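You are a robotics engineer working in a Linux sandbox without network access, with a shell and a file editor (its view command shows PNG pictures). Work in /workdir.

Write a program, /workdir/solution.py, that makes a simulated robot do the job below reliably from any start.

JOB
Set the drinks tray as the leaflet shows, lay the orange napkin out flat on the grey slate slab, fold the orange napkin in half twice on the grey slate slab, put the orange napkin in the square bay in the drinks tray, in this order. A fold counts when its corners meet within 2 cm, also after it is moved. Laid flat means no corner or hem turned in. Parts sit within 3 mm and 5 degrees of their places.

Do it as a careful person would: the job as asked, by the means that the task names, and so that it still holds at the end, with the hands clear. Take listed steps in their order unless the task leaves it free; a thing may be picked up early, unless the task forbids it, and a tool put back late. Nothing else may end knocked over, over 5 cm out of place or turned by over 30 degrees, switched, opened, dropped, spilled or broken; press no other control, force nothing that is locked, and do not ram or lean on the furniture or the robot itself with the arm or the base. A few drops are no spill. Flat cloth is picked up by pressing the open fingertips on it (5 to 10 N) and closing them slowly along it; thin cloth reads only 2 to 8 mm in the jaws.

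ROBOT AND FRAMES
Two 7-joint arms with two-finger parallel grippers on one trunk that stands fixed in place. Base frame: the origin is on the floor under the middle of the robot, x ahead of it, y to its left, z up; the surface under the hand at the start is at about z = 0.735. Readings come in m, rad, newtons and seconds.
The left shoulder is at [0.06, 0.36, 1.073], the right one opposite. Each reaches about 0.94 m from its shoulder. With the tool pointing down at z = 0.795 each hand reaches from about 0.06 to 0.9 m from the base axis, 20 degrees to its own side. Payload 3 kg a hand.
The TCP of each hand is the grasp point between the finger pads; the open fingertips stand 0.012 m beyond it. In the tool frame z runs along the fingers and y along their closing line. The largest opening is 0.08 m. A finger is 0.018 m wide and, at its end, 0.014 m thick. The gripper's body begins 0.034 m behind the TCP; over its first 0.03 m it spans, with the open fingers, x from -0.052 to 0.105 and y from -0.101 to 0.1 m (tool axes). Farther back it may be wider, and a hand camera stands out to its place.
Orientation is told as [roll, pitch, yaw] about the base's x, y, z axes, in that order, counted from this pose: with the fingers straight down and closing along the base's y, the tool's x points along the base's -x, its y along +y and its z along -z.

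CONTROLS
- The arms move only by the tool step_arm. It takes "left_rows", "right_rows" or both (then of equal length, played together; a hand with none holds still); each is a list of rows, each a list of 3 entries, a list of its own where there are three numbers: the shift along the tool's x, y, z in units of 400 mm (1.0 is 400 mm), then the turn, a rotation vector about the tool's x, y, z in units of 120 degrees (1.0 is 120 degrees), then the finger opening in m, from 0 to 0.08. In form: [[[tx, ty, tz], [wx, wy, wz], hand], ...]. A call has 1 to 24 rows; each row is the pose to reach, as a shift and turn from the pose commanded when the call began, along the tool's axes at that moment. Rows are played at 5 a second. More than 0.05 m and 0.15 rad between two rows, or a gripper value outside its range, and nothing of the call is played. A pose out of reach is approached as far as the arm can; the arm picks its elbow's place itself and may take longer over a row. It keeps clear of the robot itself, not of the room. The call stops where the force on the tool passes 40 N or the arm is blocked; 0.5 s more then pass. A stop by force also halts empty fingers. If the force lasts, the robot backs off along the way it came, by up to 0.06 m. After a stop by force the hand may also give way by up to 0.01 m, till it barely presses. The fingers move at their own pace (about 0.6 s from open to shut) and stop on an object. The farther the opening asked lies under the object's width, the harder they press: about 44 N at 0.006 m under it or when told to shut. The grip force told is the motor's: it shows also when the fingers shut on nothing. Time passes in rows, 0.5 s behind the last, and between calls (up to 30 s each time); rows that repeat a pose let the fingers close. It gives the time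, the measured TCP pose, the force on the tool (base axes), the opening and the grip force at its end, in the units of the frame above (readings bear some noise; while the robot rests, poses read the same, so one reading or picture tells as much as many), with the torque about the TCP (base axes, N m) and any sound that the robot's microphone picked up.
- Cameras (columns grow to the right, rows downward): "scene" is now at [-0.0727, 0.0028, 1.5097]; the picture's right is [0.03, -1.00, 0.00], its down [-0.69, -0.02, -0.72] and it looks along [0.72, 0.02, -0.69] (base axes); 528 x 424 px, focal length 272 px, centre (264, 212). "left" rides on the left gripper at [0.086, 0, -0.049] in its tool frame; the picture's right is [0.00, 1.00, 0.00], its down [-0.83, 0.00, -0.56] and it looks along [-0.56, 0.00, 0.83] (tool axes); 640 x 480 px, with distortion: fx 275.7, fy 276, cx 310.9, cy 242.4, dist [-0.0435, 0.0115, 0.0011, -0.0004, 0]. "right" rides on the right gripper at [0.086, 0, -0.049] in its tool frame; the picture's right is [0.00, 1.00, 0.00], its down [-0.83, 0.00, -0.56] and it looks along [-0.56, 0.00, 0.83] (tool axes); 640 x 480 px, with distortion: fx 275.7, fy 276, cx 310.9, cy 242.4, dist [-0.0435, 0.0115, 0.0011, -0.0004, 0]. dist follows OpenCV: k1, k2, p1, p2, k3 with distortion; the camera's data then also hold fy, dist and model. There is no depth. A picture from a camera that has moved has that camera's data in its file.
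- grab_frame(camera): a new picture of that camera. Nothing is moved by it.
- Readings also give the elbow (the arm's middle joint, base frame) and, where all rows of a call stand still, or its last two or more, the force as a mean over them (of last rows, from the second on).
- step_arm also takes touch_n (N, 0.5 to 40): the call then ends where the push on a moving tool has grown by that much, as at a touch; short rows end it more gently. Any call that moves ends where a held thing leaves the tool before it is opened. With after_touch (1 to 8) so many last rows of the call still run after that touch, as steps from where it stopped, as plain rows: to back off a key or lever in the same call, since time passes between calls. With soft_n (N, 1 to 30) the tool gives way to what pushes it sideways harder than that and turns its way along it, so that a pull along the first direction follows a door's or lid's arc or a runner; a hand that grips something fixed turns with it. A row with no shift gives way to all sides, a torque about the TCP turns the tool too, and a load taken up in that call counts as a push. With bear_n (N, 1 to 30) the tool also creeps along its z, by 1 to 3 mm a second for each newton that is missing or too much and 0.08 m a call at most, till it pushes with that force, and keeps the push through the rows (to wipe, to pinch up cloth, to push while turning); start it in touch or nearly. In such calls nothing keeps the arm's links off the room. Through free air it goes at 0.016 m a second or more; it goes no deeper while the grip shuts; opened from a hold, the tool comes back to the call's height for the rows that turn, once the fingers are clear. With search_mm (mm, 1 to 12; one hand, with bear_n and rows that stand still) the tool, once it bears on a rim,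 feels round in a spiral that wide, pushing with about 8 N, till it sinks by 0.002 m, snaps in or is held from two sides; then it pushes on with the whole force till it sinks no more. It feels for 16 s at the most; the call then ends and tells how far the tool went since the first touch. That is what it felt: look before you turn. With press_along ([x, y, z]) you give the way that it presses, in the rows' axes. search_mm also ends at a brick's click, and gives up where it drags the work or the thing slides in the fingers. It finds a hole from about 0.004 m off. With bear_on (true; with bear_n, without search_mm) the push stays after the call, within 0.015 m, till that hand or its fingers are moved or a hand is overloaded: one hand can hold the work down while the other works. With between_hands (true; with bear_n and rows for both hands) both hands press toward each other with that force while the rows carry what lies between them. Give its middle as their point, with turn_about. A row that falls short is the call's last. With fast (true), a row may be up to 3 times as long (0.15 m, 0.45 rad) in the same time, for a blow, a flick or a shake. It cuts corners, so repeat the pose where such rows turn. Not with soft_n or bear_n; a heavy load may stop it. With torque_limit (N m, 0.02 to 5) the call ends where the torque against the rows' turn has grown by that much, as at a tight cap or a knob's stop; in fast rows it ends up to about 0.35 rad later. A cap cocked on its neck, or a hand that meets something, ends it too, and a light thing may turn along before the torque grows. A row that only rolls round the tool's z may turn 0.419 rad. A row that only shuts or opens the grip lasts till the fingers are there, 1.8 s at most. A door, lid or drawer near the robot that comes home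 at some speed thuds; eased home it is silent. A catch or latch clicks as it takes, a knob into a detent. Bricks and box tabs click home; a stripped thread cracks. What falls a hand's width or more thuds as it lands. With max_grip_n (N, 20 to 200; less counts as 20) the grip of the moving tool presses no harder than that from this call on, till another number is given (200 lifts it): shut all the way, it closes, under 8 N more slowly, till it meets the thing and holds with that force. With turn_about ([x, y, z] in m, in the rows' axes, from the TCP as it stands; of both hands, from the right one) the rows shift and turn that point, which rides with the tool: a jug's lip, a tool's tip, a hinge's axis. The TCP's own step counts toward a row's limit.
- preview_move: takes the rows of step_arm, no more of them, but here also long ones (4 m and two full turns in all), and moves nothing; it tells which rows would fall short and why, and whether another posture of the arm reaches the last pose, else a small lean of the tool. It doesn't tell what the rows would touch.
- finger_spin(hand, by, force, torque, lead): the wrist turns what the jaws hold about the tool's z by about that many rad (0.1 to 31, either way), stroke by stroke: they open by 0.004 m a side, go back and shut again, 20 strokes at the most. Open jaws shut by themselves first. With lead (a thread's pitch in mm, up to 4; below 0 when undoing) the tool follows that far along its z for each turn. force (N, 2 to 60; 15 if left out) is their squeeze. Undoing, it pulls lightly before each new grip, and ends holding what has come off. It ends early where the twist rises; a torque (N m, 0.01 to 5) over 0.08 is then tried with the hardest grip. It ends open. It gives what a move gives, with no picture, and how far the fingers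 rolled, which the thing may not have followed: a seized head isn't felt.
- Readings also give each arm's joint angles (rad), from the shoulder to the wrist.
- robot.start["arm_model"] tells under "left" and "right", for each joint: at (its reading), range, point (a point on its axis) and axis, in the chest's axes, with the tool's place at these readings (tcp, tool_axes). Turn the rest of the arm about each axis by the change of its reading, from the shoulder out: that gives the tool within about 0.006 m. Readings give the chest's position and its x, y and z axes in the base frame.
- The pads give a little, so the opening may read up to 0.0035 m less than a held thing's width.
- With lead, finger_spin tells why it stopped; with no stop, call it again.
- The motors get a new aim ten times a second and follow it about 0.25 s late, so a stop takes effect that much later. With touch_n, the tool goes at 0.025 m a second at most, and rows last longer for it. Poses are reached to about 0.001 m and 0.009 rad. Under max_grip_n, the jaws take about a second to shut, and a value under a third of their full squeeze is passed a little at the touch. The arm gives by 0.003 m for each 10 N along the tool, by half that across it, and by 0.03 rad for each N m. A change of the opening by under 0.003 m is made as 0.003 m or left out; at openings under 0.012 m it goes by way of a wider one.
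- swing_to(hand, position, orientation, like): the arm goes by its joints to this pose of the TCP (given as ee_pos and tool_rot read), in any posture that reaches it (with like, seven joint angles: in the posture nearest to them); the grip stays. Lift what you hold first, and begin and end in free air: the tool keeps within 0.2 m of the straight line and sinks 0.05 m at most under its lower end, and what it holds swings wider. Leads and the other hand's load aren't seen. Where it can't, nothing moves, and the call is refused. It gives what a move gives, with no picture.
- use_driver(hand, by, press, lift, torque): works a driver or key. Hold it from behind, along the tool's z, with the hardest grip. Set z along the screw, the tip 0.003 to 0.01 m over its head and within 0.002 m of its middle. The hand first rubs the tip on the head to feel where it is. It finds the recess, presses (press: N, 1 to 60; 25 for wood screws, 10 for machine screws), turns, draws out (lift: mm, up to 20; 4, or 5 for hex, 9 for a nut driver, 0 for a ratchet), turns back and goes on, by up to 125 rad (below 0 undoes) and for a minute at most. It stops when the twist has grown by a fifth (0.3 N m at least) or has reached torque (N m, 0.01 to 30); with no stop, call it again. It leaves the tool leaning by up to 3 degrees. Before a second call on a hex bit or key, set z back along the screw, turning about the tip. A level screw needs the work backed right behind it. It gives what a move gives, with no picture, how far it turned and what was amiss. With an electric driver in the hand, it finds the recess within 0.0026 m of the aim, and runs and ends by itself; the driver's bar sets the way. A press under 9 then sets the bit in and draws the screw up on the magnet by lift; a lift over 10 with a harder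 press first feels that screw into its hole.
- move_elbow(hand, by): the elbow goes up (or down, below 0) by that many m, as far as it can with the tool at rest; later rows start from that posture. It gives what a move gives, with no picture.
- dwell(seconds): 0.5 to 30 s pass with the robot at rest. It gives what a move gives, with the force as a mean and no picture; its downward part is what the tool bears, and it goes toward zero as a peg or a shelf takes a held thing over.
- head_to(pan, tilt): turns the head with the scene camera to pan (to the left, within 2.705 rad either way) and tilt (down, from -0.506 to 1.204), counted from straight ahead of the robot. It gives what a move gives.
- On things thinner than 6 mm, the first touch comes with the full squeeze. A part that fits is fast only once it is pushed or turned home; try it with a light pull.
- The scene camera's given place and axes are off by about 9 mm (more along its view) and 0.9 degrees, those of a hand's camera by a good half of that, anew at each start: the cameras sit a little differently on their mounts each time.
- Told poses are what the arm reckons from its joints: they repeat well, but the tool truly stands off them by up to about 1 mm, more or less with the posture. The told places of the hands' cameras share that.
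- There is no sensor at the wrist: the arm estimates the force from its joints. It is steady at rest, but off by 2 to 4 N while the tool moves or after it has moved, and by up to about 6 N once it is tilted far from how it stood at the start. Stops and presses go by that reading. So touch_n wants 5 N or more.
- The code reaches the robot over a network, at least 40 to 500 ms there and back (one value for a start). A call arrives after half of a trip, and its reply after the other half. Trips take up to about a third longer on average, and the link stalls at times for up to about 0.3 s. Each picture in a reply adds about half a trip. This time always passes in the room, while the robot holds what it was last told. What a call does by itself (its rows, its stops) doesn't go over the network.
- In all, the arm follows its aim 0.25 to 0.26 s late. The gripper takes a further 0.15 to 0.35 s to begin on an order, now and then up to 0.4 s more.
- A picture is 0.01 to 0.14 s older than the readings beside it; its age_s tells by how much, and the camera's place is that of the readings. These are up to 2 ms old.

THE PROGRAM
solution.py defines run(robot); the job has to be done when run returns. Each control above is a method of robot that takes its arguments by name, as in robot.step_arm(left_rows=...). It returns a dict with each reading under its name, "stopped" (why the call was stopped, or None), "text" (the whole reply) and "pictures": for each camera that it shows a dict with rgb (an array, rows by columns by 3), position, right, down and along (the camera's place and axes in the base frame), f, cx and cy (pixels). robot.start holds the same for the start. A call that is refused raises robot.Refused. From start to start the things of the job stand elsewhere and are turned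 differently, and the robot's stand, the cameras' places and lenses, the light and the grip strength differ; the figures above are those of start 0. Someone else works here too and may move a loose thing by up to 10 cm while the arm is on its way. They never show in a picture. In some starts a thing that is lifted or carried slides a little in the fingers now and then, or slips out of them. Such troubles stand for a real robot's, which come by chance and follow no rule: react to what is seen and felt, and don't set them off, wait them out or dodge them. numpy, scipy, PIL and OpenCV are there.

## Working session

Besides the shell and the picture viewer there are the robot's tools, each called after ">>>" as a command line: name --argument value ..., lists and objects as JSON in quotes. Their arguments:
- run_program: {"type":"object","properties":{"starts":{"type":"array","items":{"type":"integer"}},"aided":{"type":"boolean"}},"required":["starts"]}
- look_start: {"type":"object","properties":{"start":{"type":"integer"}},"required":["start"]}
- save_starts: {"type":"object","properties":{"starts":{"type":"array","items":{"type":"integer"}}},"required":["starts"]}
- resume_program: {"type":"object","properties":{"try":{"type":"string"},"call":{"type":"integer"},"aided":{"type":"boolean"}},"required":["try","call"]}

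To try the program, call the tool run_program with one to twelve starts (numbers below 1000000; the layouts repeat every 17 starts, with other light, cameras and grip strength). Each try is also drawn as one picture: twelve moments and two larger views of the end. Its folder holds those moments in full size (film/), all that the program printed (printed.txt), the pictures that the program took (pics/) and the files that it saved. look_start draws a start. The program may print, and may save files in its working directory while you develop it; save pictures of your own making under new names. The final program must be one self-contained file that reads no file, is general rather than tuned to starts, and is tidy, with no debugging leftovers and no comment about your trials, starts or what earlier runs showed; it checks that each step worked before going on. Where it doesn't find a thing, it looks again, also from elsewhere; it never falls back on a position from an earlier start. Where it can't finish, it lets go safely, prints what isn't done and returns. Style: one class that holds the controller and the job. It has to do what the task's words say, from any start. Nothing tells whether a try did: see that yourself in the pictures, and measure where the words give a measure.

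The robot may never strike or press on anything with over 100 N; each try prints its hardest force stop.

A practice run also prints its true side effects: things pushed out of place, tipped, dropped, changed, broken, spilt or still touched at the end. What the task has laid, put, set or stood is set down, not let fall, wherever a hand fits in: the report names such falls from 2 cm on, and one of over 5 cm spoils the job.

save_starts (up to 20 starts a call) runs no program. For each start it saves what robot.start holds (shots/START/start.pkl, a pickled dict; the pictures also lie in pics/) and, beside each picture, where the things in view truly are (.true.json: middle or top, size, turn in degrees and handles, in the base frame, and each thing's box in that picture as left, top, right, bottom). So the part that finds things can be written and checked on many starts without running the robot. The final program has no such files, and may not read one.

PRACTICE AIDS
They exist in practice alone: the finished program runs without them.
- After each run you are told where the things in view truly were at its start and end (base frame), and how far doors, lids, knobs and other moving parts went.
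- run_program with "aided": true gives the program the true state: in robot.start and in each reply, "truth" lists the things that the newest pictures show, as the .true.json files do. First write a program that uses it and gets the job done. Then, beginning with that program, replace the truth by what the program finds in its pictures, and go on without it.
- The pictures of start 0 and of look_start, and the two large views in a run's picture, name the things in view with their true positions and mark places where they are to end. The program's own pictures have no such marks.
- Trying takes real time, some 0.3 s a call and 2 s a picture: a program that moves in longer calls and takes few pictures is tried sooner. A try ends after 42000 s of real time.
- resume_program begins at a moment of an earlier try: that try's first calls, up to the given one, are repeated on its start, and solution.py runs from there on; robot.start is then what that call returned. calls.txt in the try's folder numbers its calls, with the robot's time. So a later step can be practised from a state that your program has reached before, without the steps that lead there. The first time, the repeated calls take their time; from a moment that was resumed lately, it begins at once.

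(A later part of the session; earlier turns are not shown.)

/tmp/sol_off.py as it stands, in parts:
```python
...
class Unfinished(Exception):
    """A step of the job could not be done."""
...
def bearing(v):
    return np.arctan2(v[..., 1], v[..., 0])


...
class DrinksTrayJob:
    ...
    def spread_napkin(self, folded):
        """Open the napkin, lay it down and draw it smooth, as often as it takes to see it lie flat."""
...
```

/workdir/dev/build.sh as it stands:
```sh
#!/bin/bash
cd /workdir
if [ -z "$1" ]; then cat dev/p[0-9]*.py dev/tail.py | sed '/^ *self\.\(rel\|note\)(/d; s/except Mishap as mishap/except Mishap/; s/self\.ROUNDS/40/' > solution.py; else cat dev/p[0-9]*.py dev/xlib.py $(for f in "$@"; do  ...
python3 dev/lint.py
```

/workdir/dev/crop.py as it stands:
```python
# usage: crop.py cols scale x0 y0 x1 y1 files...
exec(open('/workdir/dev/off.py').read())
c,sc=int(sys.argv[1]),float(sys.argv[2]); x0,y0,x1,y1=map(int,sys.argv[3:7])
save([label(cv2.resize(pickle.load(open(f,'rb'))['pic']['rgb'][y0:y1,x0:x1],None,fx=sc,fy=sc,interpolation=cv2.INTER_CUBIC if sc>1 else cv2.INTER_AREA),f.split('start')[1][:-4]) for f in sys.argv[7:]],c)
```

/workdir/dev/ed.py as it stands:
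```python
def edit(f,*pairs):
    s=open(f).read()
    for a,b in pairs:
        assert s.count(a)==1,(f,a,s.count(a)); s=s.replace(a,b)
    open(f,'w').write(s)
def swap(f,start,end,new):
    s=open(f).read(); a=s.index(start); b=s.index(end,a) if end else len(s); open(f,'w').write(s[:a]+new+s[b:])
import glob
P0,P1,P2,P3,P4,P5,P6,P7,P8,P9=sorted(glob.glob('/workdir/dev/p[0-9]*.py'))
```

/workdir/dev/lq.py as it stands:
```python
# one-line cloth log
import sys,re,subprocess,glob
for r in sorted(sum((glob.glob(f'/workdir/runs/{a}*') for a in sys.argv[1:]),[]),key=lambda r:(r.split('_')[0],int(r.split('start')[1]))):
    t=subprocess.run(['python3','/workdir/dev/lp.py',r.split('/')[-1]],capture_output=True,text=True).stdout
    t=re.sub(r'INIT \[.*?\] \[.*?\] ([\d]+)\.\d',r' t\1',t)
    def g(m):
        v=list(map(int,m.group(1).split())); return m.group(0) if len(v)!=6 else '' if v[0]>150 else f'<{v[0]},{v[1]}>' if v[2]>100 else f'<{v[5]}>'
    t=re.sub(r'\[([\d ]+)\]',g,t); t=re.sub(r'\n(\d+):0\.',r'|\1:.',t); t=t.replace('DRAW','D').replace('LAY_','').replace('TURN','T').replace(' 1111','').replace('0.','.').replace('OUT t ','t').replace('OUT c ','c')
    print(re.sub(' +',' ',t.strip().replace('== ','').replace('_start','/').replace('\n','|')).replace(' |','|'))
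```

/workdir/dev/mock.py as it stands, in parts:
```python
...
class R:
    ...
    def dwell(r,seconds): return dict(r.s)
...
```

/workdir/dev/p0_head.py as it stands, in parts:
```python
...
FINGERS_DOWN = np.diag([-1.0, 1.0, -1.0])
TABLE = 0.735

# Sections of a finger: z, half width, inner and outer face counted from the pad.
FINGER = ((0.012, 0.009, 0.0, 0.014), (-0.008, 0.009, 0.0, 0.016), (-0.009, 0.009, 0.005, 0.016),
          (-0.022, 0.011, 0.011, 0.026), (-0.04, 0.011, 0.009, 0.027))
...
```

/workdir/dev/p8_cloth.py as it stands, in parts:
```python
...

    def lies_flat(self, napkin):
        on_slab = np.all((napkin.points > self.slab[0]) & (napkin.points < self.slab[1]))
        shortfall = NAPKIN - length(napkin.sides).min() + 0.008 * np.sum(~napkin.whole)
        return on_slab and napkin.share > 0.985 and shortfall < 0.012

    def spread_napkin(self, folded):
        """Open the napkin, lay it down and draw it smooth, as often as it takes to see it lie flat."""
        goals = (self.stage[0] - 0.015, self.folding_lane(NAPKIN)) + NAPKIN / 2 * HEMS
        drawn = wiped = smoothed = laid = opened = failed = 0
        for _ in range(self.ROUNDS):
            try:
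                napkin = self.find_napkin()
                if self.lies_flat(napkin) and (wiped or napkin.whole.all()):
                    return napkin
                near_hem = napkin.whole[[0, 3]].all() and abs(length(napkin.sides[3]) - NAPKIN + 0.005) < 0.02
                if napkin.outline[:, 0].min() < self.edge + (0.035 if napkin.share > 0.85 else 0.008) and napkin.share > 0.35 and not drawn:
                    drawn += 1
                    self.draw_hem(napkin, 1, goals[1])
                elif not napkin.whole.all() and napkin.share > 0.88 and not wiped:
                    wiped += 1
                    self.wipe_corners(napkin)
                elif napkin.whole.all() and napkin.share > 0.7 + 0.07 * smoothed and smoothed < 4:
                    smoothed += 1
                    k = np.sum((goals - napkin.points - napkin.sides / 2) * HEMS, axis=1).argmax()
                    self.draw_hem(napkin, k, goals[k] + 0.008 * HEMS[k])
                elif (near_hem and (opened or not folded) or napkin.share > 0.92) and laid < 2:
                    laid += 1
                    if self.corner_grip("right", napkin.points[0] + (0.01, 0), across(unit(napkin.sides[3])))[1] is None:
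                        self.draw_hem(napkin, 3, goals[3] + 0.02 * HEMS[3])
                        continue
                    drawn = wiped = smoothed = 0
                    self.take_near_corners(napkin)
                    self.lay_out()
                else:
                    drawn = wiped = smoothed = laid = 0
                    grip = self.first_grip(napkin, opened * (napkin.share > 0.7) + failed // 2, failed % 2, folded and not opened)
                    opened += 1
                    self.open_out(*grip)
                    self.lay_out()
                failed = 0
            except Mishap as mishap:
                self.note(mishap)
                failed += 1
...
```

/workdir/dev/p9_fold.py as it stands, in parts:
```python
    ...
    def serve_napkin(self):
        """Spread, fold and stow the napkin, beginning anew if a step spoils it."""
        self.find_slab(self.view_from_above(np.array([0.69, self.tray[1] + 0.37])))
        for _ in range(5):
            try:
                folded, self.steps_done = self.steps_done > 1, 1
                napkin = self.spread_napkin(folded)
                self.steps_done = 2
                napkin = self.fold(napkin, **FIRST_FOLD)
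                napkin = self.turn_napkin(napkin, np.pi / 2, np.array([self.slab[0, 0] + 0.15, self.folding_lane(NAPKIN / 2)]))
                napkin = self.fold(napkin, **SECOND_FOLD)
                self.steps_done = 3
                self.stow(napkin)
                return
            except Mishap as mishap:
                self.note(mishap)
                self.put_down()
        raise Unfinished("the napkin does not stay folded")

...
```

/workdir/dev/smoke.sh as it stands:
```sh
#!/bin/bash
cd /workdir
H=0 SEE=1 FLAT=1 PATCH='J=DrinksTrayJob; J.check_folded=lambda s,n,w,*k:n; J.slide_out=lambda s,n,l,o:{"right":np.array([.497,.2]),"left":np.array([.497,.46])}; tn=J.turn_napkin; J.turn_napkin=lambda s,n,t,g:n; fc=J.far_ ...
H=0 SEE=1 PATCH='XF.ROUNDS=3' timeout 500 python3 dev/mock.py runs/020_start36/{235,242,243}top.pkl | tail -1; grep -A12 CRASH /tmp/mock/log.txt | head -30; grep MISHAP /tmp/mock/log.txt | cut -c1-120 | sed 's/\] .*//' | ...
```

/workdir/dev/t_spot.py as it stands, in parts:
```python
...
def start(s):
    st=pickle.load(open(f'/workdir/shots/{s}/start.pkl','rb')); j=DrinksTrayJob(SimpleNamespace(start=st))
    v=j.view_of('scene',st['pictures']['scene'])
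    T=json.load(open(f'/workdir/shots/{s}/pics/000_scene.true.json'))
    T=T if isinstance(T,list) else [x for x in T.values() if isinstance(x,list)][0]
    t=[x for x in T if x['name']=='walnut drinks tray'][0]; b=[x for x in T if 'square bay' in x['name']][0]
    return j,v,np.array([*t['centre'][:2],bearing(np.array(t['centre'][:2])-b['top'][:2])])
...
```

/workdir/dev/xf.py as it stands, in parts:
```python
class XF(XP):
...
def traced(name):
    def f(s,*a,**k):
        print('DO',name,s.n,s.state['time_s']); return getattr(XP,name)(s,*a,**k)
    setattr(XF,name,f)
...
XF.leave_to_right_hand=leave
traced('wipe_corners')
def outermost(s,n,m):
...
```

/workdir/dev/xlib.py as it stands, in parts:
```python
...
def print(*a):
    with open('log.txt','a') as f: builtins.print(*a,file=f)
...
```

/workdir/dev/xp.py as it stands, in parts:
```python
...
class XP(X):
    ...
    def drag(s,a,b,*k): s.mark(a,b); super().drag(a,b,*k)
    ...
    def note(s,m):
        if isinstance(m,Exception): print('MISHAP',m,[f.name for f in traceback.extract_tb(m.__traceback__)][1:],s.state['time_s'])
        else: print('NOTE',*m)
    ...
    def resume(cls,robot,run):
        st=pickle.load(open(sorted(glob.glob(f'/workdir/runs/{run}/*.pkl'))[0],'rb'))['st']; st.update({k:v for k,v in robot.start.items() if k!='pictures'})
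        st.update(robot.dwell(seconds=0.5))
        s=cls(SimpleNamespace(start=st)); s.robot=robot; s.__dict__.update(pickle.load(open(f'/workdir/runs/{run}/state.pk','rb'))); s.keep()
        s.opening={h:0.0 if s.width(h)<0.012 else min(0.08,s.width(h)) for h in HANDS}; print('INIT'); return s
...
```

View /workdir/v/a.png

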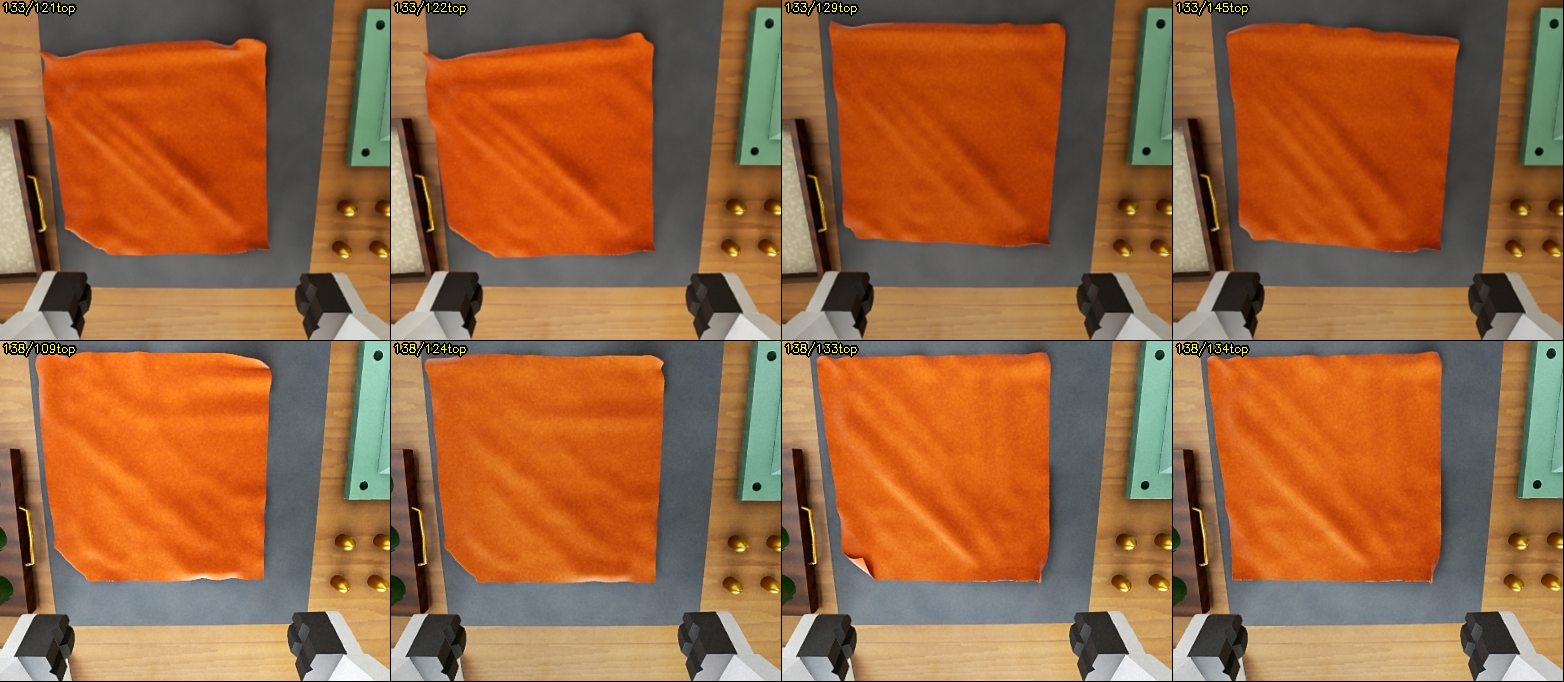

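```bash
cd /workdir; python3 - <<'E'
exec(open('/workdir/dev/ed.py').read())
edit(P8,("    def lies_flat(",'''    def hang_over_edge(self, napkin):
        """Turn a corner that is tucked under out over the table's edge, which opens it as the napkin is drawn back."""
        askew = bearing(napkin.sides[0] - napkin.sides[2])
        turn = np.pi / 2 * (0, -1, 1, 0)[napkin.whole.argmin()] - askew
        self.drag(napkin.points.mean(axis=0), np.array([self.edge + 0.075, self.stage[1] + 0.01]), askew, turn, 0.08)

    def lies_flat('''),
("drawn = wiped = smoothed = laid = opened = failed = 0","drawn = wiped = combed = smoothed = laid = opened = failed = 0"),
("""                elif napkin.whole.all() and napkin.share > 0.7 +""","""                elif not napkin.whole.all() and napkin.share > 0.9 and combed < 2:
                    drawn, wiped, combed = 0, 0, combed + 1
                    self.hang_over_edge(napkin)
                elif napkin.whole.all() and napkin.share > 0.7 +"""),
("""                    drawn = wiped = smoothed = 0
""","""                    drawn = wiped = combed = smoothed = 0
"""),("drawn = wiped = smoothed = laid = 0","drawn = wiped = combed = smoothed = laid = 0"))
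edit('/workdir/dev/xf.py',("traced('wipe_corners')","traced('wipe_corners'); traced('hang_over_edge')"))
E
grep -n "WIPE" dev/lq.py | cut -c1-300
cat > dev/x23.py <<'E'
class XT(XF):
    ROUNDS=7
    def take_near_corners(s,n): raise Unfinished('stop')
@guarded
def run(robot):
    t=robot.dwell(seconds=0.5)['time_s']
    s=XT.resume(robot,'043_start138' if t>1030 else '043_start133'); s.steps_done=1
    try: s.spread_napkin(False); print('FLAT')
    except Unfinished as e: print(e)
    print('END')
E
dev/build.sh xp.py xf.py x23.py; grep -n grab_frame runs/043_start138/calls.txt | sed -n '109,110p'
```

```text
UNUSED {'run'}
452:452 1039.3 s grab_frame
457:457 1061.5 s grab_frame
```

>>> resume_program --try "043_start138" --call 457 --aided true

```text
start 138: the program ran to its end; ended at 1331 s after 96 calls; force stops 0; side effects: none; picture: runs/048_start138/film.png
truly, at the start (base frame, m): walnut drinks tray middle [0.768, -0.121, 0.746], turned 89.0 degrees; walnut wine decanter middle [0.834, -0.383, 0.799], turned -37.0 degrees; amber glass stopper middle [0.655, -0.351, 0.753], turned 99.0 degrees; green liqueur glass middle [0.524, -0.009, 0.762], turned -158.0 degrees; green liqueur glass middle [0.607, -0.051, 0.762], turned -98.0 degrees; green liqueur glass middle [0.612, -0.175, 0.762], turned 101.0 degrees; green liqueur glass middle [0.569, 0.068, 0.762], turned -89.0 degrees; green liqueur glass middle [0.612, -0.257, 0.762], turned -163.0 degrees; green liqueur glass middle [0.525, -0.321, 0.762], turned -138.0 degrees; yellow olive pot middle [0.654, -0.425, 0.759], turned -81.0 degrees; yellow pot lid middle [0.567, -0.409, 0.75], turned -79.0 degrees; orange napkin middle [0.711, 0.222, 0.752], its own corners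 [[0.747, 0.256, 0.736], [0.753, 0.17, 0.764], [0.749, 0.187, 0.766], [0.68, 0.33, 0.736]], 30% lying open; grey slate slab top [0.72, 0.263, 0.735], turned 0.0 degrees; square bay in the drinks tray top [0.766, -0.216, 0.743], turned 89.0 degrees; wooden stopper ring middle [0.738, -0.392, 0.743], turned -90.0 degrees; green roof middle [0.645, 0.547, 0.759], turned -90.0 degrees
truly, at the end (base frame, m): walnut drinks tray middle [0.768, -0.121, 0.746], turned 89.0 degrees; walnut wine decanter middle [0.723, -0.086, 0.807], turned -13.0 degrees; amber glass stopper middle [0.723, -0.085, 0.875], turned 88.0 degrees; green liqueur glass middle [0.835, -0.017, 0.77], turned -172.0 degrees; green liqueur glass middle [0.771, 0.041, 0.77], turned -90.0 degrees; green liqueur glass middle [0.707, -0.015, 0.77], turned 90.0 degrees; green liqueur glass middle [0.835, 0.04, 0.77], turned -74.0 degrees; green liqueur glass middle [0.707, 0.043, 0.77], turned 114.0 degrees; green liqueur glass middle [0.771, -0.015, 0.77], turned -116.0 degrees; yellow olive pot middle [0.818, -0.086, 0.767], turned -63.0 degrees; yellow pot lid middle [0.819, -0.086, 0.799], turned -56.0 degrees; orange napkin middle [0.703, 0.261, 0.737], its own corners [[0.836, 0.394, 0.738], [0.574, 0.386, 0.743], [0.571, 0.133, 0.736], [0.827, 0.133, 0.736]], 96% lying open; grey slate slab top [0.72, 0.263, 0.735], turned 0.0 degrees; square bay in the drinks tray top [0.766, -0.216, 0.743], turned 89.0 degrees; brass acorn cap middle [0.785, 0.465, 0.747], turned -90.0 degrees; brass acorn cap middle [0.84, 0.465, 0.747], turned -90.0 degrees
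```

```bash
cd /workdir; grep "^SHOT\|^NAP\|MISHAP\|CRASH\|^DO\|FLAT" runs/048_start138/log.txt | cut -c1-150 | head -30; python3 dev/crop.py 4 0.9 110 0 540 400 runs/048_start138/*top.pkl
```

```text
SHOT 1 top 1079.3 open 0.34 top 0.757 [[861, 196, 1], [832, 335, 5], [732, 234, 18], [881, 290, 1]] sides [ 96. 142. 143. 160.]
NAP 0.36 [0 1 1 0] [142 174 123 147]
DO open_out 1 1079.3
SHOT 2 mid 1117.9 open 0.31 top 0.786 [[674, 219, 1], [637, 358, 16], [518, 252, 14], [651, 313, 5]] sides [ 97. 145. 159. 147.]
SHOT 3 low 1130.6 open 0.33 top 0.773 [[674, 219, 1], [637, 356, 4], [518, 252, 15], [654, 311, 5]] sides [ 94. 142. 158. 149.]
SHOT 4 mid 1167.6 open 0.55 top 0.785 [[622, 384, 45], [548, 180, 15], [648, 59, 19], [492, 262, 0]] sides [184. 219. 157. 257.]
SHOT 5 low 1174.2 open 0.55 top 0.785 [[622, 384, 45], [548, 180, 15], [648, 59, 19], [492, 262, 0]] sides [184. 219. 157. 257.]
SHOT 6 mid 1208.4 open 0.4 top 0.771 [[874, 352, 3], [651, 336, 11], [619, 123, 36], [667, 334, 2]] sides [208. 224. 217. 219.]
SHOT 7 low 1215.4 open 0.4 top 0.766 [[874, 352, 3], [651, 336, 11], [619, 124, 31], [667, 334, 2]] sides [208. 224. 215. 217.]
DO lay_out 7 1224.0
SHOT 8 hang 1231.7 open 0.1 top 1.03 [[662, 407, 40], [659, 386, 295], [660, 135, 289], [621, 161, 42]] sides [249. 256. 251. 251.]
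SHOT 9 mid 1248.1 open 0.73 top 0.756 [[692, 407, 4], [481, 370, -69], [467, 138, 11], [668, 147, 1]] sides [261. 226. 246. 201.]
SHOT 10 top 1261.4 open 0.67 top 0.756 [[691, 404, 3], [489, 379, -73], [506, 145, -72], [668, 147, 1]] sides [258. 217. 235. 178.]
NAP 0.63 [1 1 1 1] [152 256 176 237]
DO draw_hem 10 1261.4
SHOT 11 top 1278.7 open 0.88 top 0.753 [[833, 385, 3], [573, 349, 9], [593, 113, 1], [811, 128, 1]] sides [258. 263. 237. 219.]
NAP 0.93 [1 1 1 1] [218 255 262 247]
DO draw_hem 11 1278.7
SHOT 12 top 1296.2 open 0.91 top 0.754 [[835, 395, 3], [573, 384, 8], [574, 145, 1], [814, 136, 1]] sides [260. 262. 239. 240.]
NAP 0.97 [1 1 1 1] [240 259 264 249]
DO draw_hem 12 1296.2
SHOT 13 top 1313.9 open 0.92 top 0.751 [[835, 389, 3], [574, 364, 8], [587, 120, 1], [829, 125, 1]] sides [264. 262. 244. 242.]
NAP 0.98 [1 1 1 1] [243 262 262 250]
DO draw_hem 13 1313.9
SHOT 14 top 1330.9 open 0.96 top 0.748 [[836, 394, 3], [574, 386, 8], [571, 133, 1], [827, 133, 1]] sides [261. 262. 253. 256.]
NAP 1.01 [1 1 1 1] [256 260 262 252]
FLAT
```

View /workdir/v/a.png

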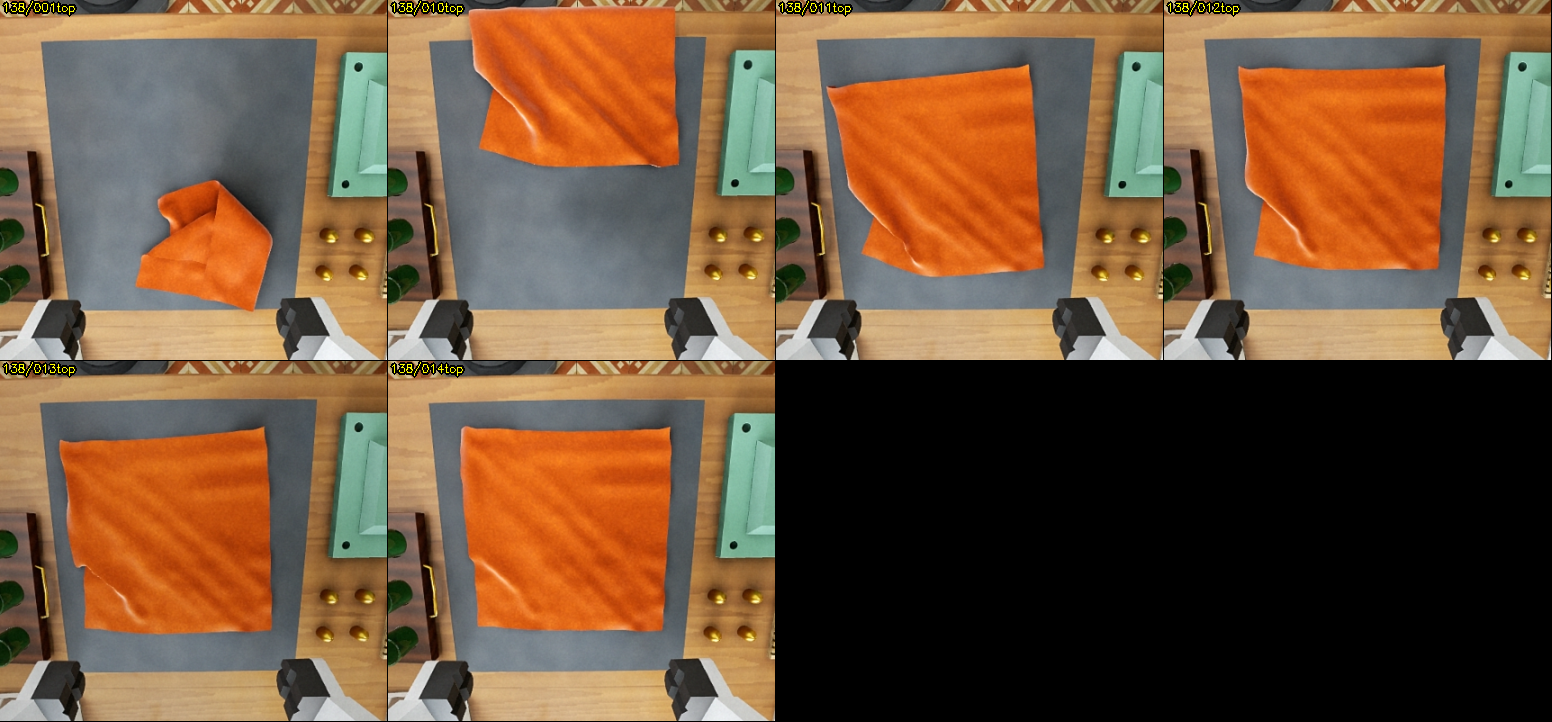

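```bash
cd /workdir; python3 - <<'E'
exec(open('/workdir/dev/ed.py').read())
edit(P8,("        for _ in range(self.ROUNDS):\n",'        while self.state["time_s"] < PATIENCE:\n'))
edit(P9,("        for _ in range(5):\n            try:\n                folded",'        while self.state["time_s"] < PATIENCE:\n            try:\n                folded'))
edit(P0,("TABLE = 0.735\n","TABLE = 0.735\n# After so many seconds no step with the napkin is begun anew.\nPATIENCE = 4200\n"))
edit('/workdir/dev/build.sh',("; s/self\\.ROUNDS/40/",""))
E
cat > dev/x24.py <<'E'
class XT(XF):
    def survey_napkin(s):
        s.t1=getattr(s,'t1',s.state['time_s'])
        if s.state['time_s']-s.t1>1500: raise Unfinished('time')
        return super().survey_napkin()
    def find_bay(s,h):
        s.tag='findbay'; r=super().find_bay(h); s.tag='mid'; return r
    def spread_napkin(s,f):
        n=super().spread_napkin(f)
        if not hasattr(s,'forced') and int(s.robot.start['left_ee_pos'][0]*1e4)%3==0:
            s.forced=1; print('NOTE forced'); n.whole[1+int(s.robot.start['left_ee_pos'][1]*1e4)%2]=False
            try: s.hang_over_edge(n)
            except Mishap as e: s.note(e)
            return super().spread_napkin(False)
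        return n
@guarded
def run(robot):
    XT(robot).run(); print('END')
E
grep -n "wipe_corners\|take_near" dev/lq.py | cut -c1-260; dev/build.sh xp.py xf.py x24.py; dev/smoke.sh 2>/dev/null | head -5 | cut -c1-200; rm -rf runs/04[4-8]_*/pics
```

```text
ok 78 calls 278 s
ok 582 calls 1517 s
     11 MISHAP the hands do not get hold of the napkin's hem ['f', 'fold', 'take_hem'
     33 MISHAP the napkin's hem does not lie along the table's edge ['slide_out'
```

```bash
cd /workdir; grep -n "DO" dev/lq.py | cut -c1-300
```

```text
(no output)
```

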